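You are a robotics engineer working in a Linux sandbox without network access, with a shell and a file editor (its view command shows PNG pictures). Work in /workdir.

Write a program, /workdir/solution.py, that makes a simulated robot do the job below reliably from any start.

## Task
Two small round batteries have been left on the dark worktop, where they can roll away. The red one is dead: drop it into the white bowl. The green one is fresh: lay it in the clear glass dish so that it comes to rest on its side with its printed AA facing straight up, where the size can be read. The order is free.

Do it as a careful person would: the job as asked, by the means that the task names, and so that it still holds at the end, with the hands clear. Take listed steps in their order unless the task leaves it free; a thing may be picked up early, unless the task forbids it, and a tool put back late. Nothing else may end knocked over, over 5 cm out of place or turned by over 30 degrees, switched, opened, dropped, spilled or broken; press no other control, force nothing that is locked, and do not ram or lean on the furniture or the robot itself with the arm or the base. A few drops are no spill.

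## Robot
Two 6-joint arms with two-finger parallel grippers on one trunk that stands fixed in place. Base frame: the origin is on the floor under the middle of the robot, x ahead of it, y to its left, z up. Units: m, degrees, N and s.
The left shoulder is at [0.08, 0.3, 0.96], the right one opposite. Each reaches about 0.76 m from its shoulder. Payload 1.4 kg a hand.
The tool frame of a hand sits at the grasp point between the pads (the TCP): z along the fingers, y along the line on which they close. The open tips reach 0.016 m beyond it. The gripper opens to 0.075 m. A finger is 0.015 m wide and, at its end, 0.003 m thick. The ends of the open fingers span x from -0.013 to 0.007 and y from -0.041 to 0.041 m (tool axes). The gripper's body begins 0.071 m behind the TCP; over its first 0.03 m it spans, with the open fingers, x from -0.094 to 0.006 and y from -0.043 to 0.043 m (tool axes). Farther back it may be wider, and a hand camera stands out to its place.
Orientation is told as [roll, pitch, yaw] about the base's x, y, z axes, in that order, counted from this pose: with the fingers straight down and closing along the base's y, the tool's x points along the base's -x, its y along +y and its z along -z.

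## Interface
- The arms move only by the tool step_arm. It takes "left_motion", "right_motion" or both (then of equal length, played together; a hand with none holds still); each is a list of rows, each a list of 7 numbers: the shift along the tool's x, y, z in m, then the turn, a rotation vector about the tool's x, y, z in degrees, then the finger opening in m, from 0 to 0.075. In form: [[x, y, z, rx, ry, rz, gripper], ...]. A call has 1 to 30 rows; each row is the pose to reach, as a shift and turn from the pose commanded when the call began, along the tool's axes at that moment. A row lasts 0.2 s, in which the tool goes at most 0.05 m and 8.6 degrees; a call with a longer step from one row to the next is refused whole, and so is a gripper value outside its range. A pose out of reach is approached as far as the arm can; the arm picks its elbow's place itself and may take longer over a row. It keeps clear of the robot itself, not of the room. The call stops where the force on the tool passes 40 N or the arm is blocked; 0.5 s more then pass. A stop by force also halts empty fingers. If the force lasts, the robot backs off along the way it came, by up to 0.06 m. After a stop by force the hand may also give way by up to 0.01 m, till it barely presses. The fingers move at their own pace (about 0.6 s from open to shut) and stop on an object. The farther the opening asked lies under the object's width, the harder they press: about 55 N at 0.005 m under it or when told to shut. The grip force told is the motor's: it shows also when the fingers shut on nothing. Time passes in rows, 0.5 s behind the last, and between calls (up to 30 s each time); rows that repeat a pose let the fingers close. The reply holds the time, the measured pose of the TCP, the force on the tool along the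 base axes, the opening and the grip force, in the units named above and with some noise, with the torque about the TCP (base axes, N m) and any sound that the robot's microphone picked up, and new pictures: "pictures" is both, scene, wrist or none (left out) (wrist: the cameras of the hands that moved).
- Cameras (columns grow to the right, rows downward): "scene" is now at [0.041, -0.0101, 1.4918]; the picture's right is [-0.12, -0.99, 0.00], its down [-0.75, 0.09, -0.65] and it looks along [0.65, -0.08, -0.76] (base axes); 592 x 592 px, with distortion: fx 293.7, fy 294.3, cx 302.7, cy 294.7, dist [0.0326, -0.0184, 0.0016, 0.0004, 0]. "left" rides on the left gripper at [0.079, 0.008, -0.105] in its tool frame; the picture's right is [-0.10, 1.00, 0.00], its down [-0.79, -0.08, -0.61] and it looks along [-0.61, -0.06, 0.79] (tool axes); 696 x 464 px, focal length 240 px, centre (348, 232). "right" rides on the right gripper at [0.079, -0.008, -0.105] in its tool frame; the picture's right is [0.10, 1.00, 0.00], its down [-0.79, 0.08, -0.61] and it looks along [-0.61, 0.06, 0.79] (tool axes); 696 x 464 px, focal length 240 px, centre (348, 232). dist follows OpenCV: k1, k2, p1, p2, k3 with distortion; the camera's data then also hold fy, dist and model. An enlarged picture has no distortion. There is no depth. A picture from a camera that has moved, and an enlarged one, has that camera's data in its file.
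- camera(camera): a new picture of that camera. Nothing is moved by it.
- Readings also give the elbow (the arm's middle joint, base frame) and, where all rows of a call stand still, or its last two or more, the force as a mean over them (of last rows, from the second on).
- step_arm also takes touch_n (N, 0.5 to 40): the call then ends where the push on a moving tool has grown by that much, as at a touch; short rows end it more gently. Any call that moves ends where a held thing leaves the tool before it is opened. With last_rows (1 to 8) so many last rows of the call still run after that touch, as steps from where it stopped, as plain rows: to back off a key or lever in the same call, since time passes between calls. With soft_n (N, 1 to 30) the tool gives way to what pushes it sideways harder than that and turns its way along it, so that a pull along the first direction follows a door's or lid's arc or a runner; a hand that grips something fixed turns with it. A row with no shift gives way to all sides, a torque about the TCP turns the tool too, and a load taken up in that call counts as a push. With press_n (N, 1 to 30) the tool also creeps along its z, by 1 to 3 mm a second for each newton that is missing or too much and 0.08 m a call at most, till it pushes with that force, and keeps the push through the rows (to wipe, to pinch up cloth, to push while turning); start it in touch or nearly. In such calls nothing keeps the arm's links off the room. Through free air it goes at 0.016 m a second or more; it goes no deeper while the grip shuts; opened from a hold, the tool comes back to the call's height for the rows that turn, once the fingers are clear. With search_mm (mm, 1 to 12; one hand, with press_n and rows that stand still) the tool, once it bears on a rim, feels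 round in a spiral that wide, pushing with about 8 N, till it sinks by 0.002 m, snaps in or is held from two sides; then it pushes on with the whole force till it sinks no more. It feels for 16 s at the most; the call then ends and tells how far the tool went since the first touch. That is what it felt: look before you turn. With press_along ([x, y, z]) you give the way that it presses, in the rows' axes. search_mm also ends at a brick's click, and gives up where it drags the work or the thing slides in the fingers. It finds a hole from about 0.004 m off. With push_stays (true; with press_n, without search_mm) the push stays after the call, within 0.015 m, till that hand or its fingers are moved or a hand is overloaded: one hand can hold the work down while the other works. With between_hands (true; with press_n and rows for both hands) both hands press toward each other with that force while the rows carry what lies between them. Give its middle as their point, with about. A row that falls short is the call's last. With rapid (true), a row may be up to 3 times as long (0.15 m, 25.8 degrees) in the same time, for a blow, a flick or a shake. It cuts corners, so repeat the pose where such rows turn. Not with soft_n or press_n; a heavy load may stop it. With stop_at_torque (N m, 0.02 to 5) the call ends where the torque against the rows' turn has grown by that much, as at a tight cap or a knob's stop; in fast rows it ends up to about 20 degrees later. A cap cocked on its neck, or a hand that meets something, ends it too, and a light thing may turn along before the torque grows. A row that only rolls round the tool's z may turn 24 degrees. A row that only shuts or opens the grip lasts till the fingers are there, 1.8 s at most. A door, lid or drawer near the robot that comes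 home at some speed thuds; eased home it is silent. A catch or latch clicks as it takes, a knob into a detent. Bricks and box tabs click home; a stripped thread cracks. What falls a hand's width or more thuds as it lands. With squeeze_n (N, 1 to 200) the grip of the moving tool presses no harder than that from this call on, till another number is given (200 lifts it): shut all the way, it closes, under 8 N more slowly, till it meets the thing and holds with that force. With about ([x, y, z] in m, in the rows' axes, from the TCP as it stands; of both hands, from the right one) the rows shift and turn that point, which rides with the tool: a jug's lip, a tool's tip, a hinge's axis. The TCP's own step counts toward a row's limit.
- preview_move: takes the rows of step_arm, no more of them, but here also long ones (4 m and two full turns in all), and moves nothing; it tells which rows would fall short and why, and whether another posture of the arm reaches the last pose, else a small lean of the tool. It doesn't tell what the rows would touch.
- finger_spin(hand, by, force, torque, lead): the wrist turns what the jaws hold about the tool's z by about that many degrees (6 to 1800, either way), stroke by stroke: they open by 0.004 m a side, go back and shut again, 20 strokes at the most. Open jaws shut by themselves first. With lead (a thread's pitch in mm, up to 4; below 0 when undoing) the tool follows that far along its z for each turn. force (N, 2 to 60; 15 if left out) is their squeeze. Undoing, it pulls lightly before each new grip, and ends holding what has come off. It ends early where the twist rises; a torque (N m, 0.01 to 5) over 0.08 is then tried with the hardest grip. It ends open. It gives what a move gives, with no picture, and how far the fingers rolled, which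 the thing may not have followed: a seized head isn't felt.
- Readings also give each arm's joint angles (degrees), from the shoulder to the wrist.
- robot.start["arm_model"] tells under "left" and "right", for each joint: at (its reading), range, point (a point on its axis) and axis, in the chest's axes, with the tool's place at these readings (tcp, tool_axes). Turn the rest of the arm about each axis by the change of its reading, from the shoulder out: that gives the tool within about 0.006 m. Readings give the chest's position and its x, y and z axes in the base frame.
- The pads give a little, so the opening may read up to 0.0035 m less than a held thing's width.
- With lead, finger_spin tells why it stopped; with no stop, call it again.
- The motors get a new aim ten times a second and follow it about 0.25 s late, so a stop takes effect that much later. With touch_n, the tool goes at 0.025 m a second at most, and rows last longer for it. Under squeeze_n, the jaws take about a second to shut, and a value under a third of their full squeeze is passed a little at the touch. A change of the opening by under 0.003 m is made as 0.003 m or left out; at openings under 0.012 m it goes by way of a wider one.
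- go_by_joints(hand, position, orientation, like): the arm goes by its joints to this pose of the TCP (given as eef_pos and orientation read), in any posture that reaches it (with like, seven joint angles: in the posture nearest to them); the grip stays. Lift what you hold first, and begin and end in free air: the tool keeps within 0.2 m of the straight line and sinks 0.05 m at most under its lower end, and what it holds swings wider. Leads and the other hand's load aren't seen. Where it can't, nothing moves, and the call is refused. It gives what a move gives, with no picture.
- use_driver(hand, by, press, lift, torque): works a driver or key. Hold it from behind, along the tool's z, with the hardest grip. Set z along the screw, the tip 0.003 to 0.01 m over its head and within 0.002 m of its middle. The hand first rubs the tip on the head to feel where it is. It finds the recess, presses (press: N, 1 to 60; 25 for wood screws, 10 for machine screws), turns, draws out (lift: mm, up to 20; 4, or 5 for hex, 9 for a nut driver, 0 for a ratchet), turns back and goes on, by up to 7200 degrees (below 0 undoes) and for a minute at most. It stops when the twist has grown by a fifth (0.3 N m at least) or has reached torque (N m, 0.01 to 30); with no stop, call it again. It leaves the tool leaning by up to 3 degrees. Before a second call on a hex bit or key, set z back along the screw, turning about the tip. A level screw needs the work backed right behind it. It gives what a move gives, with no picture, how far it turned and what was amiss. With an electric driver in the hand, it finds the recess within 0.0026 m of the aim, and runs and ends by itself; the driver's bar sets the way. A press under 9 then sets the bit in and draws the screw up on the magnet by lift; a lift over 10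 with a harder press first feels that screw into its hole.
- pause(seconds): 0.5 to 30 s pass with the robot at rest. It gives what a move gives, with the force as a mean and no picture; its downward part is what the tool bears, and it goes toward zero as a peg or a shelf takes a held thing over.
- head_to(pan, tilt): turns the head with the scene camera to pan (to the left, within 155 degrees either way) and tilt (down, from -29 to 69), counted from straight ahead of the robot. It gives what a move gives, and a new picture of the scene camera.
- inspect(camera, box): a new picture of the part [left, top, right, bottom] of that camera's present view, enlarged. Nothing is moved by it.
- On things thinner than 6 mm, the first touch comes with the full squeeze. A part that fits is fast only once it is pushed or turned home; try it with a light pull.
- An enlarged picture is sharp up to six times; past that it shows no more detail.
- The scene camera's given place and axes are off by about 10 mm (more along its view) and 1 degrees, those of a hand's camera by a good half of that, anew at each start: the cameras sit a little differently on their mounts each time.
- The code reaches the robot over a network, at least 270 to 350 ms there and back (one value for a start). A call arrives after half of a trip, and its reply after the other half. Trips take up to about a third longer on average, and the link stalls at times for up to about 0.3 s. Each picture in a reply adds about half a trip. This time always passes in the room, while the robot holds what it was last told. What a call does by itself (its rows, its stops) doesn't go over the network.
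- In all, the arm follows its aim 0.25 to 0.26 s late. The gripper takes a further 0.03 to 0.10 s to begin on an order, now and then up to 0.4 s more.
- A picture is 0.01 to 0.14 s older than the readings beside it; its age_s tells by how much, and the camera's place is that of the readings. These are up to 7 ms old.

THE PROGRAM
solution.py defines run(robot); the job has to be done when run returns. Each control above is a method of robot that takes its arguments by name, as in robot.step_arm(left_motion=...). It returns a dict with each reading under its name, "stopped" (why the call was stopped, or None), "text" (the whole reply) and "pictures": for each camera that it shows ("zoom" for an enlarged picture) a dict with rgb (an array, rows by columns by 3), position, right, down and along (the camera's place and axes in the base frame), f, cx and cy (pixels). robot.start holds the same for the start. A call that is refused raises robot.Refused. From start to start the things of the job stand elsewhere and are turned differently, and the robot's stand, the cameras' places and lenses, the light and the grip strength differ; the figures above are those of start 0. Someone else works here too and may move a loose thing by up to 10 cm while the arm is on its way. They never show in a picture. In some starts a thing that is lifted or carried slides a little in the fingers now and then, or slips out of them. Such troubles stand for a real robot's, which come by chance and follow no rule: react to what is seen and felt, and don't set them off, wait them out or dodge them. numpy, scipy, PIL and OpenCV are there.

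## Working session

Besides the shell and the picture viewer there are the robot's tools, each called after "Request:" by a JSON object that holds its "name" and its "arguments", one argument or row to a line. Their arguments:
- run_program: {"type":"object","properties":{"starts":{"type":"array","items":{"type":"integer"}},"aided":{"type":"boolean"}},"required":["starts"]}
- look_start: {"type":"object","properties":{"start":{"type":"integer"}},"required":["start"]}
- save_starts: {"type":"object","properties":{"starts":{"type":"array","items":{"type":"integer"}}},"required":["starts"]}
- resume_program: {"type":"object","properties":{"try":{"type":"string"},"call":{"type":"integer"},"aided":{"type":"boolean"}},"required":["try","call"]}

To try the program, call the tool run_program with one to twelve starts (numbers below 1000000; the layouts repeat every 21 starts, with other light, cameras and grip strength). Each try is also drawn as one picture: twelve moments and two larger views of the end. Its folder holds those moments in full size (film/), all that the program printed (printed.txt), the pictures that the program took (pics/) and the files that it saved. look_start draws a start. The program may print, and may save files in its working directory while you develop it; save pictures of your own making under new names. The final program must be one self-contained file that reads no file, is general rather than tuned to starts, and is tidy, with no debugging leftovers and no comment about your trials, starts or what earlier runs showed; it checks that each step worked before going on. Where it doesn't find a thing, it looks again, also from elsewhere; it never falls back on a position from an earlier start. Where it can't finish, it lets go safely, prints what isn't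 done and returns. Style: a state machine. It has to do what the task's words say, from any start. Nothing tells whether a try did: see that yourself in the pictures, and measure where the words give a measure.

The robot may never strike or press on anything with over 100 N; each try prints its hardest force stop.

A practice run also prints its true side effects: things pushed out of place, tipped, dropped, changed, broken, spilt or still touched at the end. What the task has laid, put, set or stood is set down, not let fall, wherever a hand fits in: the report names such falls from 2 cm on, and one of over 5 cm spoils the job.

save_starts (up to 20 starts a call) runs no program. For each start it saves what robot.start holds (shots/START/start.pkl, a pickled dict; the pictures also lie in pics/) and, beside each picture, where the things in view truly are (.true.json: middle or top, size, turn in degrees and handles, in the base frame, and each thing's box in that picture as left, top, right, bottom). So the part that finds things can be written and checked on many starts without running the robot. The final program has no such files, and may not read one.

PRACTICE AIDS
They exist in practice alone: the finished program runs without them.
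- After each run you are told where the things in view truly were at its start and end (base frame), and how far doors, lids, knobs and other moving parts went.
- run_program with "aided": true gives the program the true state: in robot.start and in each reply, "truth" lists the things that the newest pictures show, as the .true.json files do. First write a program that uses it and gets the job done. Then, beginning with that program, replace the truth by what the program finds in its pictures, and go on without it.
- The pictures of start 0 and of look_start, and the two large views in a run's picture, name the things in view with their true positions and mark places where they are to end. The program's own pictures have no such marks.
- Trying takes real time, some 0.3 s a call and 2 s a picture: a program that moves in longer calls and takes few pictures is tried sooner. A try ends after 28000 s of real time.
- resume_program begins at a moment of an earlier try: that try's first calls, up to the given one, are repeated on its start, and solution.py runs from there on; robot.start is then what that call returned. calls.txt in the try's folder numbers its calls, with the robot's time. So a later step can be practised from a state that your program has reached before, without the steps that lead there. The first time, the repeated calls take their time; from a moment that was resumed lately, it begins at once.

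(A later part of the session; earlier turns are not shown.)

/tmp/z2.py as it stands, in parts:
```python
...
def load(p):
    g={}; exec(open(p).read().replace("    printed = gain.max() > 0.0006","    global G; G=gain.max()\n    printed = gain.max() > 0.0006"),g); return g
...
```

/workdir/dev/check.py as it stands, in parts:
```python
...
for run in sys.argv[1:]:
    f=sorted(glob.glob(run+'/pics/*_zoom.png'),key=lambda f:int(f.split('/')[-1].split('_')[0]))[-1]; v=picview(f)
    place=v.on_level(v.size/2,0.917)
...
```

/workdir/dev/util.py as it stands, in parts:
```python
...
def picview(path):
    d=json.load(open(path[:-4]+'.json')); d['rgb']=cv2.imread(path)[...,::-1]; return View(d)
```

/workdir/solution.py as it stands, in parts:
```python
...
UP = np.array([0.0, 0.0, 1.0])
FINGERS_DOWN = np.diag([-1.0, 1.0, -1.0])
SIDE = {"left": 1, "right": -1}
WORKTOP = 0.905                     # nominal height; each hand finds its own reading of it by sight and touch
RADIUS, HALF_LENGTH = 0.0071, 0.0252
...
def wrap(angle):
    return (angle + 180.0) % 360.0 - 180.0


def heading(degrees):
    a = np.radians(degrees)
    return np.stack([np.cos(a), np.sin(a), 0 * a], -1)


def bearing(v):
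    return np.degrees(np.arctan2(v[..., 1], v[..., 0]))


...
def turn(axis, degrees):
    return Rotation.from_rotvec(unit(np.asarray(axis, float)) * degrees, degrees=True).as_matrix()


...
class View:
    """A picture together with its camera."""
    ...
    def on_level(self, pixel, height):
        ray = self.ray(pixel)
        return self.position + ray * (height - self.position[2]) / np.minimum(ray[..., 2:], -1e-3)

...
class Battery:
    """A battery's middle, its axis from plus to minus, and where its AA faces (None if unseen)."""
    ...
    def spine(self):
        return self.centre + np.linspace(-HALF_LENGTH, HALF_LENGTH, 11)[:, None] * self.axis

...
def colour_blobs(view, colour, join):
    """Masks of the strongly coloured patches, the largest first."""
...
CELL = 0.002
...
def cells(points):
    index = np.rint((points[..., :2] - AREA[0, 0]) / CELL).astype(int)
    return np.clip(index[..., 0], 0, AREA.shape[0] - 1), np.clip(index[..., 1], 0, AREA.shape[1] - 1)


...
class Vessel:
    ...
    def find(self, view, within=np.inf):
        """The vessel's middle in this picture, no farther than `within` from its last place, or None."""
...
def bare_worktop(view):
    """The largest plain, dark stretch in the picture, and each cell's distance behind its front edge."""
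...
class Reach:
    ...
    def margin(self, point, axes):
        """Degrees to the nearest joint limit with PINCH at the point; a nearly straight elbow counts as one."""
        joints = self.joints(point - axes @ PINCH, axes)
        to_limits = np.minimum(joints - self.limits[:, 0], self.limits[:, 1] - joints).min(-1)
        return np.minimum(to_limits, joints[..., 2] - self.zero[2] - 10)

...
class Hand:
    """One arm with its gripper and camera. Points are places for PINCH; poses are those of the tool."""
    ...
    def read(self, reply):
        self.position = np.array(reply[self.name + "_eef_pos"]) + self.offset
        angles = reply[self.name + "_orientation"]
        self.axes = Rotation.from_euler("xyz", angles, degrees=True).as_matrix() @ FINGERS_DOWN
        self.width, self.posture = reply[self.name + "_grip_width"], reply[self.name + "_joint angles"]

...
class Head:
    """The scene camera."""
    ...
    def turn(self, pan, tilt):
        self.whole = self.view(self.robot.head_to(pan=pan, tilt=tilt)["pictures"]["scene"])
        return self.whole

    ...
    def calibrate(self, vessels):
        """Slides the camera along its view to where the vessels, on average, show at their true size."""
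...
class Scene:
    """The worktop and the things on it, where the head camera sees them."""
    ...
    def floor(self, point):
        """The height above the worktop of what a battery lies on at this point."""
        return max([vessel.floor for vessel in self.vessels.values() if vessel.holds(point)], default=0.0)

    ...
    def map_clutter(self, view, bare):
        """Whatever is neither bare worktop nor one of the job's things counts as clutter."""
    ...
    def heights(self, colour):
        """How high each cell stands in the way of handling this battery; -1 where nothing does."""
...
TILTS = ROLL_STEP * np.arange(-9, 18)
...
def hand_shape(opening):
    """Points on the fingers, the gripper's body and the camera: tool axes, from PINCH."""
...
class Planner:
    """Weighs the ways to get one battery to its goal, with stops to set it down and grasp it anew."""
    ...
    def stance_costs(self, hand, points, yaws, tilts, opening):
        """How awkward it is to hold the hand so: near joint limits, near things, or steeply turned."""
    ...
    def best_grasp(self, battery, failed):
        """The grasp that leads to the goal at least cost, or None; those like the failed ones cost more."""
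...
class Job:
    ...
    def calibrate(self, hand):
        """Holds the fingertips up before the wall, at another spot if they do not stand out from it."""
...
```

```bash
cd /workdir; cat dev/p7*.py
```

```text
# ---------------------------------------------------------------- the job

HEAD_POSES = ((0, 52), (15, 48), (-15, 48), (0, 60))
CALIBRATION_POSES = ((10, 75), (-10, 80), (28, 80), (0, 90), (-25, 70))    # inward yaw and tilt of the hand
LOOKOUTS = ((0.46, 0.3), (0.46, 0.1), (0.54, 0.2))                          # ahead and to the hand's own side
MOST_PLANS, MOST_TROUBLES = 36, 6


class State(Enum):
    PREPARE = auto()
    SURVEY = auto()
    SEARCH = auto()
    PLAN = auto()
    APPROACH = auto()
    GRASP = auto()
    CARRY = auto()
    BACK_OFF = auto()
    RELEASE = auto()
    WITHDRAW = auto()
    FINISH = auto()
    END = auto()


class Job:
    """The state machine: each state is the method of that name and returns the next state."""

    def __init__(self, robot):
        self.robot, self.head, self.scene = robot, Head(robot), Scene()
        self.hands = [Hand(robot, name) for name in SIDE]
        self.head_poses = list(HEAD_POSES)
        self.surveyed = {}          # the batteries as the head last saw them
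        self.legible = False        # whether the green one's print was read, not just presumed
        self.cross_check = None     # a colour, and the gap between the head's and the hand's sighting of it
        self.failed = []            # grasps that came to nothing
        self.plans = self.searches = self.cross_checks = self.setbacks = self.troubles = 0
        self.colour = self.planner = self.chosen = self.hand = self.held = self.origin = self.place = None
        self.slant = 0.0            # how far from level the readings put a battery that lies level

    def run(self):
        state = State.PREPARE
        while state is not State.END:
            if VERBOSE: print("==", state.name, self.colour); report(self)  # DEV
            try:
                state = getattr(self, state.name.lower())()
            except (self.robot.Refused, ArithmeticError, IndexError, ValueError, cv2.error) as trouble:
                print(f"Trouble in state {state.name}: {trouble}")
                traceback.print_exc(file=sys.stdout); note("TROUBLE", state.name, trouble)  # DEV
                state = self.after_trouble(state)
        if not self.done("red"):
            print("Not done: the red battery was not seen lying in the white bowl.")
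        if not self.done("green"):
            print("Not done: the green battery was not seen lying in the glass dish with its AA up.")

    def after_trouble(self, state):
        self.troubles += 1
        if state is State.FINISH:
            return State.END
        if self.troubles > MOST_TROUBLES:
            return State.FINISH
        return State.BACK_OFF if self.held else State.WITHDRAW

    # ------------------------------------------------------------ states

    def prepare(self):
        for hand in self.hands:
            hand.rise(WORKTOP + 0.13)
            self.calibrate(hand)
            self.park(hand)
        return State.SURVEY

    def survey(self):
        scene = self.scene
        view = self.head.turn(*self.head_poses[0])
        if not scene.located():
            self.head.calibrate(scene.vessels.values())
        bare, scene.inland = bare_worktop(view)
        for vessel in scene.vessels.values():
            vessel.centre = vessel.find(view)
        earlier = self.surveyed
        self.surveyed = {colour: self.find_battery(self.head, view, colour) for colour in scene.batteries}
        if self.cross_check:
            self.compare_sightings(earlier)
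        scene.batteries = dict(self.surveyed)
        if not scene.located():
            return State.SEARCH
        scene.map_clutter(view, bare)
        return State.PLAN if all(scene.batteries.values()) else State.SEARCH

    def search(self):
        """Looks for what the head missed: with the hands' cameras from above, then with the head turned."""
        self.searches += 1
        batteries, located = self.scene.batteries, self.scene.located()
        for hand in self.hands if located else ():
            for ahead, aside in LOOKOUTS:
                if not all(batteries.values()):
                    point = np.array([ahead, SIDE[hand.name] * aside, WORKTOP + 0.16])
                    hand.travel(point, hand_axes(bearing(point - hand.reach.base), 10))
                    view = hand.look()
                    for colour in batteries:
                        batteries[colour] = batteries[colour] or self.find_battery(hand, view, colour)
            self.park(hand)
        if located and all(batteries.values()):
            return State.PLAN
        self.head_poses.append(self.head_poses.pop(0))
        if self.searches < len(HEAD_POSES):
            return State.SURVEY
        return State.PLAN if located else State.FINISH

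    def plan(self):
        self.plans += 1
        for colour, battery in self.scene.batteries.items():
            if battery and not self.done(colour) and self.plans <= MOST_PLANS:
                self.colour, self.planner = colour, Planner(self.scene, self.hands, colour)
                self.chosen = self.planner.best_grasp(battery, self.failed)
                if self.chosen:
                    if self.hand and self.hand is not self.chosen.hand:
                        self.park(self.hand)
                    self.hand = self.chosen.hand
                    return State.APPROACH
        return State.FINISH

    def approach(self):
        """Hovers over the battery and makes sure that it and the vessels are where the plan has them."""
        hand, expected = self.hand, self.scene.batteries[self.colour]
        hand.opening = self.chosen.opening
        if not hand.follow(self.planner.path(hand, expected.centre, self.grasp_axes(expected), 0.085)):
            return self.fail()
        if self.vessel_moved():
            return State.WITHDRAW
        battery, _ = self.sight(expected, 0.6, 0.25)
        if not battery:
            return self.fail()
        battery = self.on_floor(battery)
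        gap = (expected.centre - battery.centre) * [1, 1, 0]
        if np.linalg.norm(gap) < 0.013:
            self.align_hand(gap)
            battery.centre = battery.centre + gap
            rolled = self.colour == "green" and abs(wrap(battery.roll() - expected.roll())) > 12
            return State.PLAN if rolled or battery.axis @ expected.axis < 0.98 else State.GRASP
        if expected is self.surveyed[self.colour] and self.cross_checks < 12:
            self.cross_check = self.colour, gap
            self.cross_checks += 1
            return State.WITHDRAW
        return State.PLAN

    def grasp(self):
        """Goes down in stages, guided by the hand's camera, shuts the fingers and checks what they hold."""
        hand, battery = self.hand, self.scene.batteries[self.colour]
        for stage, lift in enumerate((0.035, 0.012, 0.004, 0.0005, 0.0005)):
            target, axes = battery.centre + lift * UP, self.grasp_axes(battery)
            if stage > 2 and np.linalg.norm(target - hand.point) < 0.0015:
                break
            if not hand.settle(target, axes, 0.001 + lift / 6, 3) or hand.point[2] > target[2] + 0.006 + lift / 2:
                return self.fail()
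            seen, quality = self.track(battery, 0.002)
            shifted = seen and (np.linalg.norm(seen.centre - battery.centre) > 0.012 or seen.axis @ battery.axis < 0.95)
            if shifted or (lift > 0.01 and quality < 0.3):
                return self.fail()
            battery = seen or battery
            if VERBOSE: print("  in tool", np.round(hand.axes.T @ (battery.centre - hand.point) * 1000, 1), seen is not None)  # DEV
        battery = self.on_floor(battery)
        self.slant = np.degrees(np.arcsin(hand.axes[2, 1]))
        hand.steady()
        hand.grip(0.0, squeeze_n=15)
        hand.grip(0.0)
        if not self.holding():
            hand.grip(self.chosen.opening)
            return self.fail()
        self.held = as_held(battery, hand.axes, self.chosen.opening)
        self.origin = self.place = Place(battery.centre, hand_axes(*yaw_and_tilt(hand.axes)))
        self.setbacks = 0
        return State.CARRY

    def carry(self):
        """Goes in short legs; after each, checks the hold and the vessels and chooses the place anew.

        A battery that has slid to the fingertips is put down as soon as can be, to be taken afresh.
        """
        hand = self.hand
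        hand.rise(hand.point[2] + 0.015)
        for leg in range(12):
            if not self.holding():
                note("LOST in carry")  # DEV
                return State.WITHDRAW
            if self.chosen.opening == WIDE:
                self.sight_held()
            loose = self.held.centre[2] - PINCH[2] > 0.005
            if loose: note("loose", np.round((self.held.centre - PINCH) * 1000, 1))  # DEV
            if loose and leg == 0:
                self.place = self.origin
                return State.RELEASE
            self.place, cost = self.planner.best_place(hand, self.held, hand.point, 20.0 if loose else 0.5)
            if cost >= HOPELESS:
                break
            if VERBOSE: print("  place", self.place.point, np.round(yaw_and_tilt(self.place.axes), 1), round(cost, 2), "roll", round(roll_of(self.place.axes @ self.held.axis, self.place.axes @ self.held.face), 1))  # DEV
            swing = wrap(np.subtract(yaw_and_tilt(self.place.axes), yaw_and_tilt(hand.axes)))
            if np.linalg.norm((self.place.point - hand.point)[:2]) < 0.012 and np.abs(swing).max() < 10:
                return State.RELEASE
            path = self.planner.path(hand, *self.place, 0.03, self.held.spine() - PINCH)
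            hand.rise(path[0][0][2] - 0.015)
            hand.follow(path if len(path) < 13 else path[:8], stride=0.02)
            if self.vessel_moved():
                self.planner = Planner(self.scene, self.hands, self.colour)
        return State.BACK_OFF

    def back_off(self):
        """Returns to above where the battery was taken: to look at the vessels afresh, or at last to put it back."""
        self.setbacks += 1
        note("BACK_OFF")  # DEV
        self.hand.rise(WORKTOP + 0.085)
        self.hand.travel(np.r_[self.origin.point[:2], WORKTOP + 0.085], self.origin.axes)
        if self.setbacks > 2:
            self.place = self.origin
            return State.RELEASE
        self.vessel_moved()
        self.planner = Planner(self.scene, self.hands, self.colour)
        return State.CARRY

    def release(self):
        """Lowers the battery till it lies on the floor (in the bowl, till just above it) and lets go.

        A grasp that ends with the battery lying much as it lay before counts as failed.
        """
        hand, (point, axes) = self.hand, self.place
        if self.chosen.opening == WIDE:
            axes = turn(np.cross(axes[:, 1], UP), self.slant) @ axes
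        point = point + max(0.0, self.held.centre[2] - PINCH[2] - 0.002) * UP
        if hand.point[2] > point[2] + 0.03:
            hand.step_to(point + 0.024 * UP, axes)
        if self.scene.vessels["red"].holds(point):
            arrived = hand.settle(point, axes, 0.004, 3) and hand.point[2] < point[2] + 0.01
        else:
            hand.step_to(point + 0.012 * UP, axes)
            arrived = self.touch_down(point[2])
        if not self.holding():
            note("LOST in release")  # DEV
            return State.WITHDRAW
        if not arrived and self.place is not self.origin:
            return State.BACK_OFF
        self.scene.batteries[self.colour] = self.carried()
        if VERBOSE and self.colour == "green": self.track(self.carried()); report(self)  # DEV
        hand.grip(hand.width + 0.014)
        if VERBOSE and self.colour == "green": self.track(self.carried()); report(self)  # DEV
        turned = Rotation.from_matrix(self.place.axes @ self.origin.axes.T).magnitude()
        if np.linalg.norm(self.place.point - self.origin.point) < 0.025 and np.degrees(turned) < 10:
            return self.fail()
        self.failed.clear()
        return State.WITHDRAW

    def withdraw(self):
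        self.held, self.legible = None, False
        for hand in self.hands:
            self.park(hand)
        return State.SURVEY

    def finish(self):
        """Sets down what is still held and clears the hands."""
        if self.held:
            self.touch_down(self.scene.level(self.hand.point))
            self.hand.grip(self.hand.width + 0.014)
        for hand in self.hands:
            self.park(hand)
        return State.END

    # ------------------------------------------------------------ checks

    def done(self, colour):
        battery = self.scene.batteries[colour]
        if not battery or not self.scene.vessels[colour].holds(battery.centre):
            return False
        return colour == "red" or (self.legible and abs(battery.roll()) < TOLERANCE)

    def fail(self):
        note("FAIL", self.colour, sys._getframe(1).f_code.co_name, sys._getframe(1).f_lineno)  # DEV
        self.failed.append(self.chosen)
        return State.WITHDRAW

    def holding(self):
        size = 2 * HALF_LENGTH if self.chosen.opening == WIDE else 2 * RADIUS
        return abs(self.hand.width - size) < 0.006

    def vessel_moved(self):
        view, moved = self.head.look(), False
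        for vessel in self.scene.vessels.values():
            centre = vessel.find(view, within=0.13)
            if centre is not None and np.linalg.norm(centre - vessel.centre) > 0.012:
                note("MOVED", vessel.name, vessel.centre, centre)  # DEV
                vessel.centre, moved = centre, True
        return moved

    # ------------------------------------------------------------ looking

    def calibrate(self, hand):
        """Holds the fingertips up before the wall, at another spot if they do not stand out from it."""
        side, sightings = SIDE[hand.name], []
        for yaw, tilt in CALIBRATION_POSES:
            hand.travel(np.array([0.42, side * 0.25, WORKTOP + 0.245]), hand_axes(-side * yaw, tilt))
            sightings.append(hand.sight_fingertips())
            if VERBOSE: print("  calibrate", hand.name, sightings[-1][0] * 1000, sightings[-1][1])  # DEV
            if sightings[-1][1] > 0.72:
                break
        hand.camera_error = max(sightings, key=lambda sighting: sighting[1])[0]

    def find_battery(self, camera, view, colour):
        """Enlarges each patch of the colour on the worktop, and the battery's last place, till it shows."""
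        scene, last = self.scene, self.scene.batteries[colour]
        places = [view.on_level(np.argwhere(blob).mean(0)[::-1], WORKTOP + RADIUS)
                  for blob in colour_blobs(view, colour, 1)]
        places = [place for place in places
                  if abs(place[1]) < 0.55 and place[0] < 0.8 and scene.inland[cells(place)] > 0]
        for place in places[:4] + ([last.centre] if last else []):
            zoom = camera.look(place)
            if colour == "red" and self.red_in_bowl(zoom):
                centre = scene.vessels["red"].centre
                return Battery(np.r_[centre, scene.level(centre)], heading(0.0), UP)
            near = Battery(place, last.axis if last else heading(0.0))
            battery, quality = sight_battery(zoom, colour, near, scene.level(place))
            if quality > 0.6:
                return self.with_face(zoom, colour, battery, last)
        return None

    def red_in_bowl(self, view):
        bowl = self.scene.vessels["red"]
        for blob in colour_blobs(view, "red", 3)[:3] if bowl.centre is not None else ():
            at_rim = view.on_level(np.argwhere(blob).mean(0)[::-1], WORKTOP + bowl.height)
            area = blob.sum() * (np.linalg.norm(at_rim - view.position) / view.f[0]) ** 2
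            if area > 3e-5 and np.linalg.norm(at_rim[:2] - bowl.centre) < bowl.radius + 0.002:
                return True
        return False

    def sight(self, expected, least_quality, trust, leeway=np.inf):
        """The battery as the hand's camera sees it (None if the fit is poorer than asked), and that quality.

        Its distance is the least sure part of a fit, so it is bent to keep the height within `leeway` of the expected.
        """
        view = self.hand.look(expected.centre)
        battery, quality = sight_battery(view, self.colour, expected, trust=trust)
        if quality <= least_quality:
            return None, quality
        self.with_face(view, self.colour, battery, expected)
        height = np.clip(battery.centre[2], expected.centre[2] - leeway, expected.centre[2] + leeway)
        if height != battery.centre[2]:
            battery.centre = view.on_level(view.project(battery.centre), height)
        return battery, quality

    def track(self, expected, leeway=np.inf):
        """A sighting from close by, where the ends are known and glass or fingers may spoil the outline."""
        return self.sight(expected, 0.7, 10.0, leeway)

    def with_face(self, view, colour, battery, last):
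        """Reads where the AA faces; if no print shows, what was last believed stands where it may be true."""
        battery.face = UP
        if colour == "green":
            battery.face, self.legible = read_label(view, battery)
            if not self.legible and last and last.axis @ battery.axis > 0.9 and last.face @ battery.face > 0.3:
                battery.face = last.face
            if VERBOSE: print("     roll", round(battery.roll(), 1), self.legible)  # DEV
        return battery

    def sight_held(self):
        """Measures how a battery sits between the fingers; only a grasp by the ends leaves its outline in view."""
        hand = self.hand
        battery, _ = self.track(self.carried())
        if battery and np.linalg.norm(battery.centre - hand.point) < 0.025:
            self.held = Battery(hand.axes.T @ (battery.centre - hand.position),
                                hand.axes.T @ battery.axis, hand.axes.T @ battery.face)
            if VERBOSE: print("  held", np.round((self.held.centre - PINCH) * 1000, 1), self.held.axis, np.round(np.degrees(np.arctan2(self.held.face[0], -self.held.face[2])), 1))  # DEV

    def carried(self):
        position, axes, held = self.hand.position, self.hand.axes, self.held
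        return Battery(position + axes @ held.centre, axes @ held.axis, axes @ held.face)

    def compare_sightings(self, earlier):
        """If a battery lay still while head and hand saw it in different places, the gap is the readings' error."""
        (colour, gap), self.cross_check = self.cross_check, None
        before, now = earlier[colour], self.surveyed[colour]
        if now and np.linalg.norm(now.centre - before.centre) < 0.004:
            self.align_hand(gap)

    def align_hand(self, gap):
        """Most of such a gap is the head's, so it also serves for a hand that has not yet measured its own."""
        for hand in self.hands:
            if hand is self.hand or not hand.aligned:
                hand.shift_readings(gap)
        self.hand.aligned = True
        if VERBOSE: print("  offset", self.hand.name, self.hand.offset)  # DEV

    def on_floor(self, battery):
        """Corrects the hand's height reading, so that this lying battery is at its floor's level."""
        shift = (self.scene.level(battery.centre) - battery.centre[2]) * UP
        self.hand.shift_readings(shift)
        self.scene.batteries[self.colour] = Battery(battery.centre + shift, battery.axis, battery.face)
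        if VERBOSE: print("  offset", self.hand.name, self.hand.offset)  # DEV
        return self.scene.batteries[self.colour]

    # ------------------------------------------------------------ moving

    def grasp_axes(self, battery):
        axes = hand_axes(bearing(battery.axis) + self.chosen.turn, self.chosen.tilt)
        if self.chosen.opening == WIDE:
            axes = turn_between(axes[:, 1], battery.axis * np.sign(battery.axis @ axes[:, 1])) @ axes
        return axes

    def touch_down(self, level):
        """Sinks in small steps till the hand stalls. If that is near `level`, stops pressing and returns True."""
        hand, stalls = self.hand, 0
        for _ in range(20 + int((hand.point[2] - level) / 0.0025)):
            if not self.holding():
                return False
            height = hand.point[2]
            moving = hand.nudge(-0.0025 * UP)
            stalls = stalls + 1 if height - hand.point[2] < 0.0007 else 0
            if not moving or stalls >= (2 if hand.point[2] < level + 0.005 else 5):
                break
        if VERBOSE: print("  touched at", round((hand.point[2] - level) * 1000, 1), stalls)  # DEV
        if hand.point[2] > level + 0.02 or not self.holding():
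            return False
        hand.unload()
        return True

    def park(self, hand):
        side = SIDE[hand.name]
        point = np.array([0.27, side * 0.46, WORKTOP + 0.195])
        if np.linalg.norm(hand.point - point) > 0.04:
            hand.rise(WORKTOP + 0.12)
            hand.opening = WIDE
            hand.travel(point, hand_axes(side * 40, 25))


def run(robot):
    Job(robot).run()
```

View /workdir/runs/021_start2106/film.png

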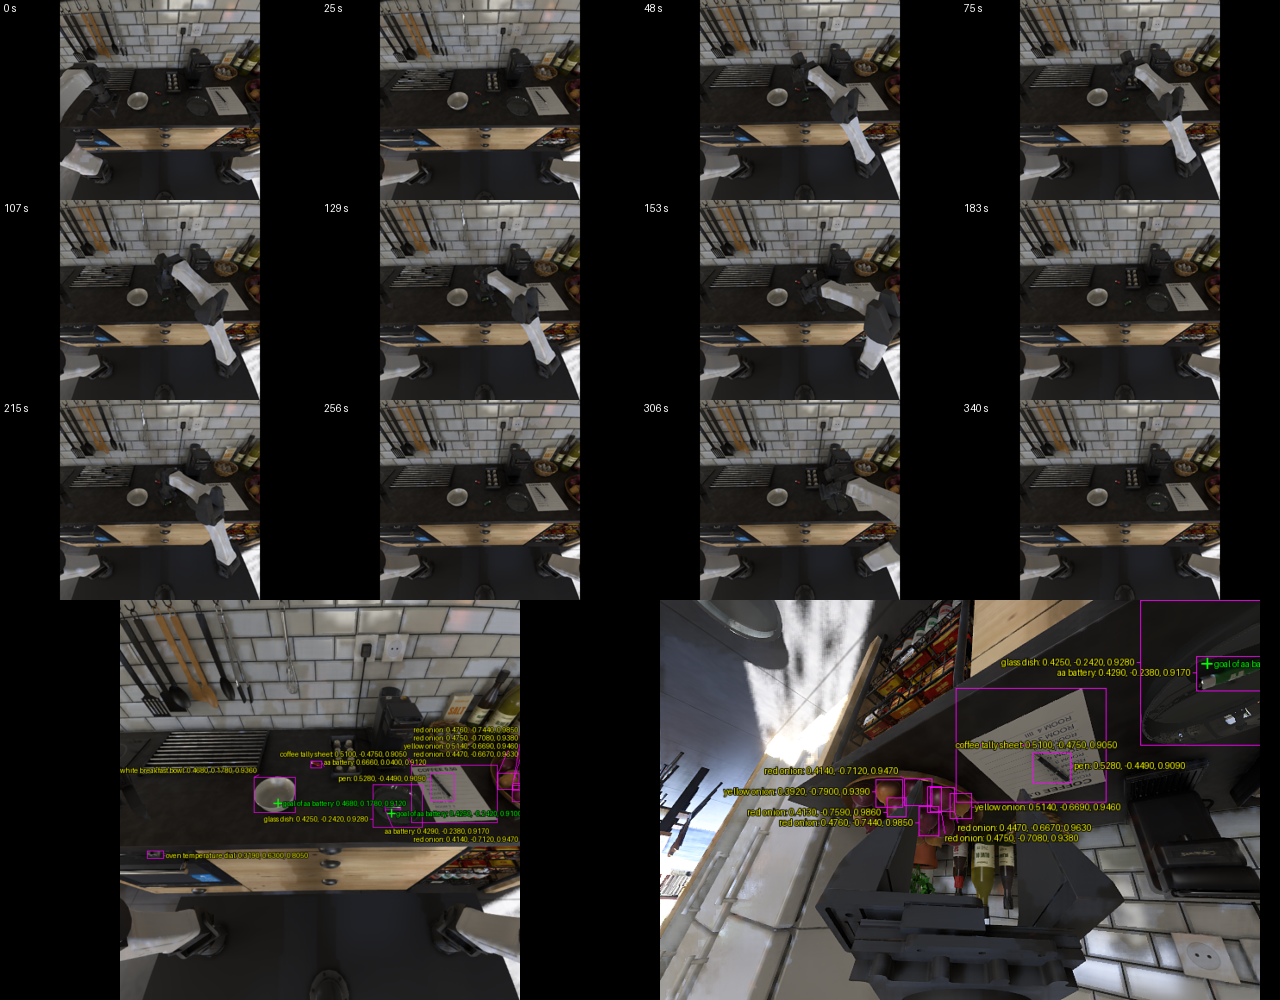

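```bash
cd /workdir; P=runs/021_start2106/pics; python3 dev/mont.py 4 0.5 0.7 $P/013_scene.png $P/014_zoom.png $P/020_scene.png $P/021_zoom.png $P/026_scene.png $P/027_zoom.png $P/032_scene.png $P/033_zoom.png $P/036_zoom.png $P/041_scene.png $P/042_zoom.png $P/046_scene.png; cat dev/mont.py; cat dev/plan_test.py; cat /tmp/t3.py
```

```text
import sys,pickle,cv2,numpy as np,glob
def load(f):
    if f.endswith('.png'): return cv2.imread(f)
    o=pickle.load(open(f,'rb')); return list(o['pictures'].values())[0]['rgb'][...,::-1].copy()
def mont(ims,cols,out,scale=1,gamma=1):
    H=max(i.shape[0] for i in ims); W=max(i.shape[1] for i in ims)
    ims=[cv2.copyMakeBorder(i,0,H-i.shape[0],0,W-i.shape[1],0) for i in ims]
    while len(ims)%cols: ims.append(ims[0]*0)
    m=np.vstack([np.hstack(ims[k:k+cols]) for k in range(0,len(ims),cols)])
    if gamma!=1: m=(255*(m/255.)**gamma).astype(np.uint8)
    if scale!=1: m=cv2.resize(m,None,fx=scale,fy=scale,interpolation=cv2.INTER_AREA)
    cv2.imwrite(out,m)
if __name__=='__main__':
    mont([load(f) for f in sys.argv[4:]],int(sys.argv[1]),'/workdir/pics/a.png',float(sys.argv[2]),float(sys.argv[3]))
import sys
exec(open('/workdir/solution.py').read()); exec(open('/workdir/dev/util.py').read())
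class R: pass
import time
VERBOSE=False
for s in (map(int,sys.argv[1:]) if sys.argv[1:] else range(21)):
    st=pickle.load(open(f'/workdir/shots/{s}/start.pkl','rb')); r=R(); r.start=st
    T=json.load(open(glob.glob(f'/workdir/shots/{s}/pics/*scene*.true.json')[0])); T=T if isinstance(T,list) else T['things']
    hands=[Hand(r,n) for n in SIDE]; sc=Scene(); v=View(st['pictures']['scene'])
    bare,sc.inland=bare_worktop(v)
    try:
        sc.vessels['red'].centre=np.array([t for t in T if t['name']=='white breakfast bowl'][0]['centre'][:2])
        sc.vessels['green'].centre=np.array([t for t in T if t['name']=='glass dish' and 'centre' in t][0]['centre'][:2])
    except IndexError: print(s,'missing'); continue
    for t in T:
        if t['name']=='aa battery':
            l,tp,rr,bt=t['box']; crop=v.rgb[tp:bt+1,l:rr+1]; c='green' if (crop[...,1]-crop[...,0]).max()>(crop[...,0]-crop[...,1]).max() else 'red'
            ax=heading(t['yaw']); sc.batteries[c]=Battery(np.array(t['centre']),ax,turn(ax,43)@UP)
    sc.clutter=(AREA[...,0]>0.70)
    out=[]
    for c in ('red','green'):
        b=sc.batteries[c]
        if b is None: out.append(c+' none'); continue
        t0=time.time(); pl=Planner(sc,hands,c); t1=time.time()-t0
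        for it in range(5):
            g=pl.best_grasp(b,[])
            if g is None: out.append(c+' NO GRASP'); break
            ax=hand_axes(bearing(b.axis)+g.turn,g.tilt); held=as_held(b,ax,g.opening)
            p,cost=pl.best_place(g.hand,held,b.centre)
            c0=pl.stance_costs(g.hand,b.centre[None],np.array([bearing(b.axis)+g.turn]),np.array([g.tilt]),g.opening)[0]
            b=Battery(p.point,p.axes@held.axis,p.axes@held.face)
            out.append(f"{c[0]}:{g.hand.name[0]}{'E' if g.opening==WIDE else 'A%d'%(wrap(2*g.turn)/2)} {g.tilt:.0f}({c0:.1f})>{yaw_and_tilt(p.axes)[1]:.0f}{'*' if sc.vessels[c].holds(p.point) else np.round(p.point[:2],2)}r{b.roll():.0f}({cost:.1f})")
            rl=UPPERMOST+round((b.roll()-UPPERMOST)/(360/14))*360/14; ax=unit(b.axis*[1,1,0]); b=Battery(b.centre,ax,turn(ax,rl)@UP)
            if sc.vessels[c].holds(p.point) and (c=='red' or abs(b.roll())<7): break
        if c=='red': sc.batteries[c]=None
    print(s,len(pl.spots),f'{t1:.1f}s',' | '.join(out))
import sys
exec(open('/workdir/solution.py').read()); exec(open('/workdir/dev/util.py').read())
class R: pass
VERBOSE=False
s=int(sys.argv[1]); c=sys.argv[2]
st=pickle.load(open(f'/workdir/shots/{s}/start.pkl','rb')); r=R(); r.start=st
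T=json.load(open(glob.glob(f'/workdir/shots/{s}/pics/*scene*.true.json')[0])); T=T if isinstance(T,list) else T['things']
hands=[Hand(r,n) for n in SIDE]; sc=Scene(); v=View(st['pictures']['scene'])
bare,sc.inland=bare_worktop(v)
sc.vessels['red'].centre=np.array([t for t in T if t['name']=='white breakfast bowl'][0]['centre'][:2])
sc.vessels['green'].centre=np.array([t for t in T if t['name']=='glass dish' and 'centre' in t][0]['centre'][:2])
for t in T:
    if t['name']=='aa battery':
        l,tp,rr,bt=t['box']; crop=v.rgb[tp:bt+1,l:rr+1]; cc='green' if (crop[...,1]-crop[...,0]).max()>(crop[...,0]-crop[...,1]).max() else 'red'
        ax=heading(t['yaw']); sc.batteries[cc]=Battery(np.array(t['centre']),ax,turn(ax,43)@UP)
sc.clutter=(AREA[...,0]>0.70)
b=sc.batteries[c]; print(b.centre,bearing(b.axis),{k:v.centre for k,v in sc.vessels.items()})
pl=Planner(sc,hands,c)
for h in hands:
  for swing,op in ((90,WIDE),(-90,WIDE),(0,NARROW),(180,NARROW)):
    for d in ((0,) if op==WIDE else (-20,-10,0,10,20)):
      pts=np.tile(b.centre,(len(TILTS),1)); yaws=np.full(len(TILTS),bearing(b.axis)+swing+d)
      cs=pl.stance_costs(h,pts,yaws,TILTS,op)
      if np.isfinite(cs).any(): print(h.name,swing,d,' '.join(f'{t:.0f}:{x:.1f}' for t,x in zip(TILTS,cs) if np.isfinite(x)))
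```

View /workdir/pics/a.png

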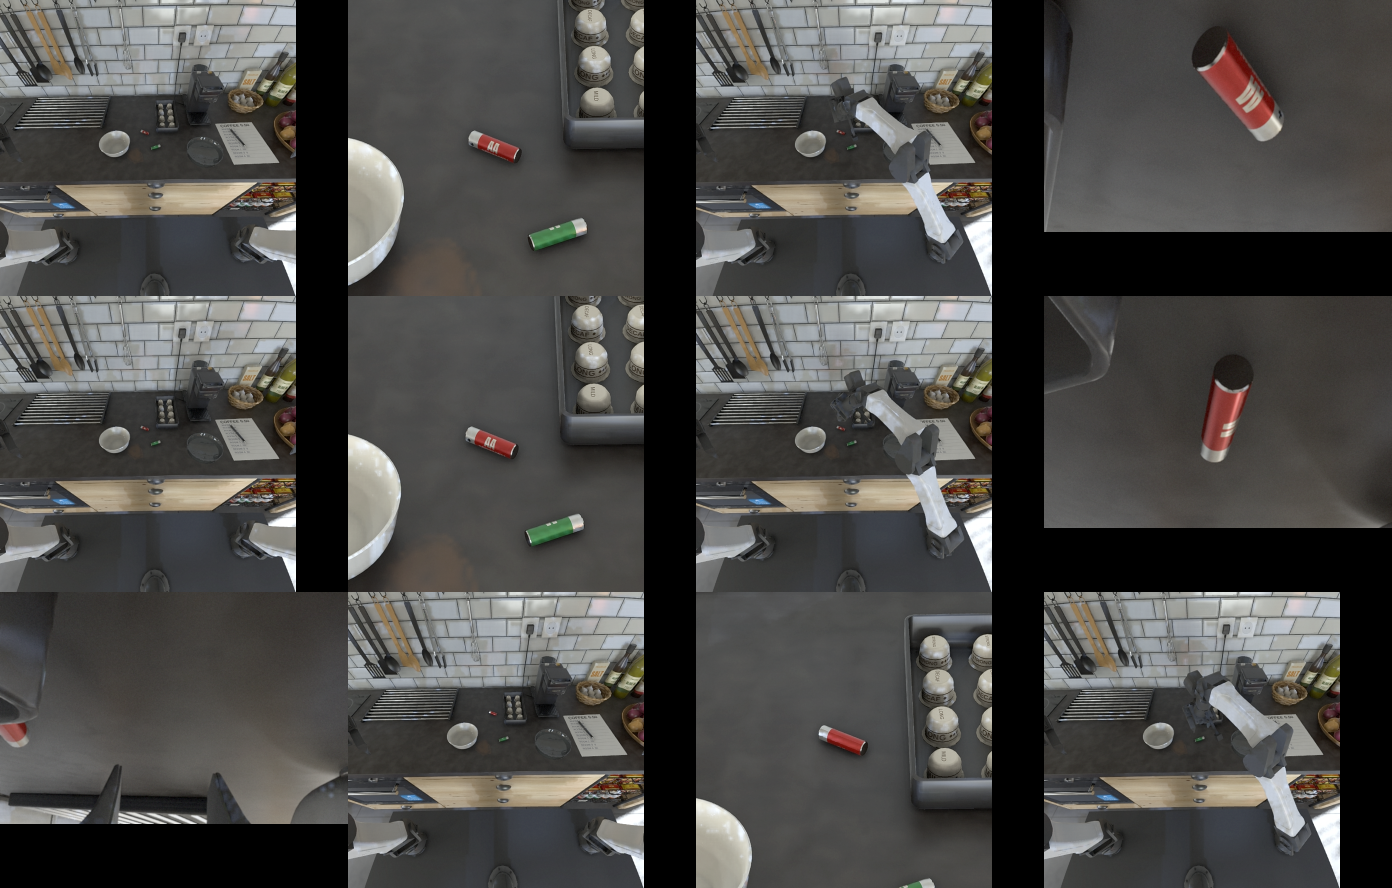

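```bash
cd /workdir; cat dev/util.py dev/build.sh dev/debug.py dev/ed.py; ls runs | sed 's/_start.*//' | sort | uniq -c; ls shots | tr '\n' ' '; cat runs/021_start2106/pics/013_scene.json; python3 - <<'E'
import pickle
st=pickle.load(open('/workdir/shots/6/start.pkl','rb'))
print(st['arm_model']['left'])
E
```

```text
import pickle,glob,sys,os,json
sys.path.insert(0,'/workdir/dev')
from mont import mont
np.set_printoptions(precision=4,suppress=True,linewidth=200)
def draw(view,pts,col=(0,255,255),im=None,g=0.7):
    if im is None: im=(255*(view.rgb[...,::-1]/255.)**g).astype(np.uint8).copy()
    for u in view.project(pts).reshape(-1,2):
        if view.shows(u): cv2.circle(im,(int(round(u[0]*8)),int(round(u[1]*8))),8,col,-1,cv2.LINE_AA,3)
    return im
def picview(path):
    d=json.load(open(path[:-4]+'.json')); d['rgb']=cv2.imread(path)[...,::-1]; return View(d)
#!/bin/bash
# usage: build.sh dev|final
cd /workdir
P="dev/p1_base.py dev/p2_battery.py dev/p3_label.py dev/p4_vessel.py dev/p5_arm.py dev/p6_plan.py dev/p7_job.py"
if [ "$1" = final ]; then cat $P | grep -v '# DEV$' > solution.py; else cat $P dev/debug.py > solution.py; fi
python3 -m py_compile solution.py && wc -l solution.py


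# DEV harness
import sys, traceback, time
VERBOSE = True
NOTES = []
np.set_printoptions(precision=3, suppress=True, linewidth=250)
def note(*a):
    print('NOTE', *a); NOTES.append(' '.join(map(str, a)))
class Spy:
    def __init__(s, r): s.r = r; s.start = r.start; s.Refused = r.Refused; s.truth = r.start.get('truth'); s.n = 0
    def __getattr__(s, n):
        def f(**k):
            o = getattr(s.r, n)(**k); s.n += 1
            if o.get('truth'): s.truth = o['truth']
            if n in ('camera', 'inspect', 'head_to'): print('     #', s.n, n, k.get('camera'))
            if 'sound' in o.get('text', '').lower() or 'heard' in o.get('text', '').lower(): print('     SOUND', [l for l in o['text'].splitlines() if 'sound' in l.lower() or 'heard' in l.lower()])
            return o
        return f
def report(job):
    for t in job.robot.truth or []:
        if t['name'] == 'aa battery': print('      truth', t['centre'], t['yaw'], 'tilt', t['tilt'], t['foot_top_z'])
        if t['name'] in ('glass dish', 'white breakfast bowl') and 'centre' in t: print('      tv', t['name'], t['centre'])
_run = run
def run(robot):
    out = sys.stdout; sys.stdout = open('log.txt', 'w', buffering=1)
    try:
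        job = Job(Spy(robot)); job.run()
        g = job.scene.batteries['green']
        print('calls', job.robot.n, 'plans', job.plans, 'done', job.done('red'), job.done('green'), 'roll', g and round(float(g.roll()), 1), NOTES, file=out)
    except Exception: traceback.print_exc(file=out)
    sys.stdout.close(); sys.stdout = out
def sub(path, old, new):
    path='/workdir/dev/'+path; s=open(path).read(); assert s.count(old)==1,(path,old,s.count(old)); open(path,'w').write(s.replace(old,new))
def between(path,a,b,new):
    path='/workdir/dev/'+path; s=open(path).read(); i=s.index(a); j=s.index(b,i) if b else len(s); open(path,'w').write(s[:i]+new+s[j:])
      1 003
     11 004
      1 005
      1 006
      1 007
      1 008
      1 009
      1 010
      1 011
      2 012
      6 013
      8 014
      3 015
      3 016
      7 017
     11 018
     12 019
      3 020
     10 021
0 1 10 11 12 13 14 15 16 17 18 19 2 20 3 4 5 6 7 8 9 {"position": [0.0384, 0.0001, 1.4876], "right": [0.0012, -1.0, 0.0], "down": [-0.788, -0.0009, -0.6157], "along": [0.6157, 0.0007, -0.788], "f": 280.3, "cx": 302.7, "cy": 294.7, "fy": 280.9, "dist": [0.0326, -0.0184, 0.0016, 0.0004, 0], "model": "radial", "age_s": 0.03}{'at': [0.28, 4.83, 0.0, 87.4, 87.1, 90.49, -0.25], 'range': [[-148.0, 173.0], [-88.0, 118.0], [0.0, 0.0], [2.0, 175.0], [-88.0, 88.0], [2.0, 178.0], [-118.0, 118.0]], 'point': [[0.06, 0.3, -0.0409], [0.08, 0.2999, 0.0], [0.08, 0.2999, 0.0], [0.1022, 0.2998, 0.2631], [0.3494, 0.2986, 0.3135], [0.3897, 0.2984, 0.24], [0.3507, 0.2989, 0.2042]], 'axis': [[0.0, 0.0, -1.0], [0.0049, 1.0, 0.0], [0.0, 0.0, 0.0], [0.0049, 1.0, 0.0], [0.0049, 1.0, 0.0], [0.9999, -0.0049, 0.0117], [-0.0118, -0.0086, 0.9999]], 'slides': [False, False, False, False, False, False, False], 'tcp': [0.3082, 0.3004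, 0.0727], 'tool_axes': [[-0.9999, 0.0093, -0.0117], [0.0092, 0.9999, 0.0087], [0.0118, 0.0086, -0.9999]]}
```

```bash
cd /workdir; cat > dev/moved_test.py <<'E'
import sys
exec(open('/workdir/solution.py').read()); exec(open('/workdir/dev/util.py').read())
from multiprocessing import Pool
class R: pass
VERBOSE=False
def setup(s):
    st=pickle.load(open(f'/workdir/shots/{s}/start.pkl','rb')); r=R(); r.start=st
    T=json.load(open(glob.glob(f'/workdir/shots/{s}/pics/*scene*.true.json')[0])); T=T if isinstance(T,list) else T['things']
    run=glob.glob(f'/workdir/runs/01[89]_start{210+s}')[0]
    hv=picview(sorted(glob.glob(run+'/pics/*_scene.png'))[1])
    hands=[Hand(r,n) for n in SIDE]; sc=Scene(); v=View(st['pictures']['scene'])
    h=Head(None); h.whole=hv; h.calibrate(sc.vessels.values())
    bare,sc.inland=bare_worktop(hv)
    for ve in sc.vessels.values(): ve.centre=ve.find(hv)
    zooms=sorted(glob.glob(run+'/pics/*_zoom.png'))
    for c in ('red','green'):
        places=[hv.on_level(np.argwhere(b).mean(0)[::-1],WORKTOP+RADIUS) for b in colour_blobs(hv,c,1)]
        places=[p for p in places if abs(p[1])<0.3 and p[0]<0.7 and sc.inland[cells(p)]>0]
        best=None
        for t in T:
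            if t['name']=='aa battery':
                for p in places[:4]:
                    d=np.linalg.norm(p[:2]-t['centre'][:2])
                    if best is None or d<best[0]: best=(d,p,t)
        if best and best[0]<0.04:
            ax=heading(best[2]['yaw']); sc.batteries[c]=Battery(best[1],ax,turn(ax,43)@UP)
    sc.map_clutter(hv,bare)
    return hands,sc,hv
def one(s):
    hands,sc,hv=setup(s); out=[]
    for c in ('red','green'):
        b=sc.batteries[c]
        if b is None: out.append((s,c,None)); continue
        pl=Planner(sc,hands,c); H=sc.heights(c)
        res=[]
        for d in (0.05,0.095):
            for a in range(0,360,30):
                m=Battery(b.centre+d*heading(a),b.axis,b.face)
                if (H[cells(m.spine())]>0).any() or ndimage.distance_transform_edt(H<0)[cells(m.spine())].min()*CELL<0.012 or sc.floor(m.centre) or sc.inland[cells(m.centre)]<0.02: continue
                g=pl.best_grasp(m,[])
                cost=np.inf if g is None else pl.stance_costs(g.hand,m.centre[None],np.array([bearing(m.axis)+g.turn]),np.array([g.tilt]),g.opening)[0]
                res.append((d,a,m.centre[:2],cost))
        out.append((s,c,res))
    return out
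if __name__=='__main__':
    n=bad=poor=0
    for out in Pool(os.cpu_count()).imap(one,list(map(int,sys.argv[1:])) or range(21)):
        for s,c,res in out:
            if res is None: print(s,c,'none'); continue
            n+=len(res); B=[r for r in res if not np.isfinite(r[3])]; P=[r for r in res if 4<r[3]<np.inf]; bad+=len(B); poor+=len(P)
            if B or P: print(s,c,len(res),'NONE',[tuple(np.round(r[2],2).tolist()) for r in B],'POOR',[(*np.round(r[2],2).tolist(),round(float(r[3]))) for r in P])
    print(n,bad,poor)
E
nproc; time OMP_NUM_THREADS=1 python3 dev/moved_test.py
```

```text
2
0 green 14 NONE [(0.65, 0.07)] POOR []
1 red 19 NONE [(0.67, -0.07), (0.66, -0.02)] POOR []
1 green 19 NONE [] POOR [(0.6, -0.13, 8)]
3 red 21 NONE [(0.71, 0.15), (0.7, 0.2), (0.66, 0.07), (0.7, 0.1)] POOR []
4 green 18 NONE [] POOR [(0.59, 0.04, 11)]
6 red 14 NONE [(0.67, 0.03)] POOR [(0.62, 0.03, 14), (0.62, 0.06, 16), (0.66, 0.08, 15)]
8 green 17 NONE [(0.63, -0.01)] POOR []
9 red 16 NONE [(0.66, 0.04)] POOR [(0.63, 0.08, 10), (0.58, -0.1, 8)]
13 green 15 NONE [(0.66, 0.02)] POOR [(0.61, 0.02, 8)]
14 red 20 NONE [(0.69, -0.08), (0.68, -0.03), (0.64, 0.0)] POOR []
15 green 22 NONE [(0.64, -0.02)] POOR []
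18 red 15 NONE [] POOR [(0.62, 0.12, 18)]
19 red 20 NONE [] POOR [(0.63, 0.26, 7), (0.67, 0.13, 8)]
20 red 18 NONE [] POOR [(0.61, -0.03, 9)]
20 green 9 NONE [(0.66, -0.02)] POOR [(0.62, -0.05, 8)]
745 16 13
real	4m17.739s
user	8m17.139s
sys	0m8.280s
```

```bash
cd /workdir; cat > /tmp/t4.py <<'E'
import sys
exec(open('/workdir/solution.py').read()); exec(open('/workdir/dev/util.py').read())
class R: pass
st=pickle.load(open(f'/workdir/shots/6/start.pkl','rb')); r=R(); r.start=st
h=Hand(r,'left')
def ax3(yaw,tilt,bank):
    yaw,tilt,bank=np.broadcast_arrays(yaw,tilt,bank)
    a=np.stack([yaw,bank,-tilt],-1).reshape(-1,3)
    return Rotation.from_euler('ZXY',a,degrees=True).as_matrix()@FINGERS_DOWN
shape=hand_shape(0.024); body=shape[shape[:,2]<-0.07]
D=np.arange(0.5,0.74,0.002)
for skews,banks,shift in (((0,),(0,),0),((0,20,-20,40,-40),(0,),0),((0,),(0,15,-15,),0),((0,),(0,15,-15,25,-25),0),((0,),(0,15,-15,30,-30),0),((0,),(0,15,-15,35,-35),0),((0,20,-20),(0,15,-15,25,-25),0),((0,20,-20),(0,15,-15,30,-30),0),((0,),(0,15,-15,25,-25),0.015),((0,),(0,15,-15,30,-30),0.015),((0,20,-20),(0,15,-15,25,-25),0.012)):
    row=[]
    for a in range(0,91,10):
        best=(0,)
        for e in (0,180):
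          for sk in skews:
            for b in banks:
                yaw=a+e+sk
                if abs(wrap(yaw))>112: continue
                A=ax3(yaw,TILTS,b)
                ok=(body@A.transpose(0,2,1))[...,2].min(-1)+RADIUS>0.012
                for t,Ai in zip(TILTS[ok],A[ok]):
                    P=h.reach.base+np.outer(D,[1,0,0])+(WORKTOP+RADIUS)*UP-shift*heading(a)
                    m=h.reach.margin(P,np.tile(Ai,(len(D),1,1)))
                    if (m>=3).any(): best=max(best,(D[m>=3].max(),round(t),b,wrap(yaw)))
        row.append(f'{best[0]:.3f}({best[1]},{best[2]})')
    print('skew',max(skews),'bank',max(banks),'shift',shift,' '.join(row))
E
python3 /tmp/t4.py
```

```text
Traceback (most recent call last):
  File "/tmp/t4.py", line 27, in <module>
    row.append(f'{best[0]:.3f}({best[1]},{best[2]})')
                                ~~~~^^^
IndexError: tuple index out of range
```

```bash
cd /workdir; sed -i 's/best=(0,)/best=(0,0,0,0)/' /tmp/t4.py; python3 /tmp/t4.py
```

```text
skew 0 bank 0 shift 0 0.646(44,0) 0.642(44,0) 0.636(44,0) 0.624(44,0) 0.608(44,0) 0.588(44,0) 0.562(44,0) 0.534(44,0) 0.000(0,0) 0.000(0,0)
skew 40 bank 0 shift 0 0.646(44,0) 0.642(44,0) 0.646(44,0) 0.642(44,0) 0.646(44,0) 0.642(44,0) 0.636(44,0) 0.624(44,0) 0.608(44,0) 0.588(44,0)
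skew 0 bank 15 shift 0 0.646(44,0) 0.644(41,-15) 0.648(41,-15) 0.648(41,-15) 0.642(41,-15) 0.632(41,-15) 0.616(41,-15) 0.596(41,-15) 0.570(41,-15) 0.558(18,-15)
skew 0 bank 25 shift 0 0.646(44,0) 0.644(41,-15) 0.652(39,-25) 0.660(39,-25) 0.662(39,-25) 0.660(39,-25) 0.650(39,-25) 0.636(39,-25) 0.616(39,-25) 0.606(18,25)
skew 0 bank 30 shift 0 0.646(44,0) 0.644(41,-15) 0.660(39,-30) 0.670(39,-30) 0.676(39,-30) 0.676(39,-30) 0.670(39,-30) 0.658(39,-30) 0.640(36,-30) 0.630(18,30)
skew 0 bank 35 shift 0 0.646(44,0) 0.644(41,-15) 0.656(36,-35) 0.672(36,-35) 0.682(36,-35) 0.686(36,-35) 0.684(36,-35) 0.676(36,-35) 0.662(33,-35) 0.654(15,35)
skew 20 bank 25 shift 0 0.652(39,25) 0.660(39,-25) 0.662(39,-25) 0.660(39,-25) 0.662(39,-25) 0.660(39,-25) 0.662(39,-25) 0.660(39,-25) 0.650(39,-25) 0.636(39,25)
skew 20 bank 30 shift 0 0.660(39,30) 0.670(39,-30) 0.676(39,-30) 0.676(39,-30) 0.676(39,-30) 0.676(39,-30) 0.676(39,-30) 0.676(39,-30) 0.670(39,-30) 0.658(39,30)
skew 0 bank 25 shift 0.015 0.660(44,0) 0.658(44,0) 0.666(39,-25) 0.672(39,-25) 0.674(39,-25) 0.668(39,-25) 0.656(39,-25) 0.640(39,-25) 0.616(39,-25) 0.606(23,25)
skew 0 bank 30 shift 0.015 0.660(44,0) 0.660(39,-30) 0.674(39,-30) 0.684(39,-30) 0.688(39,-30) 0.684(39,-30) 0.676(39,-30) 0.660(39,-30) 0.640(33,-30) 0.630(21,30)
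skew 20 bank 25 shift 0.012 0.664(39,25) 0.672(39,-25) 0.674(39,-25) 0.670(39,-25) 0.672(39,-25) 0.668(39,-25) 0.668(39,-25) 0.662(39,-25) 0.652(39,-25) 0.638(39,25)
```

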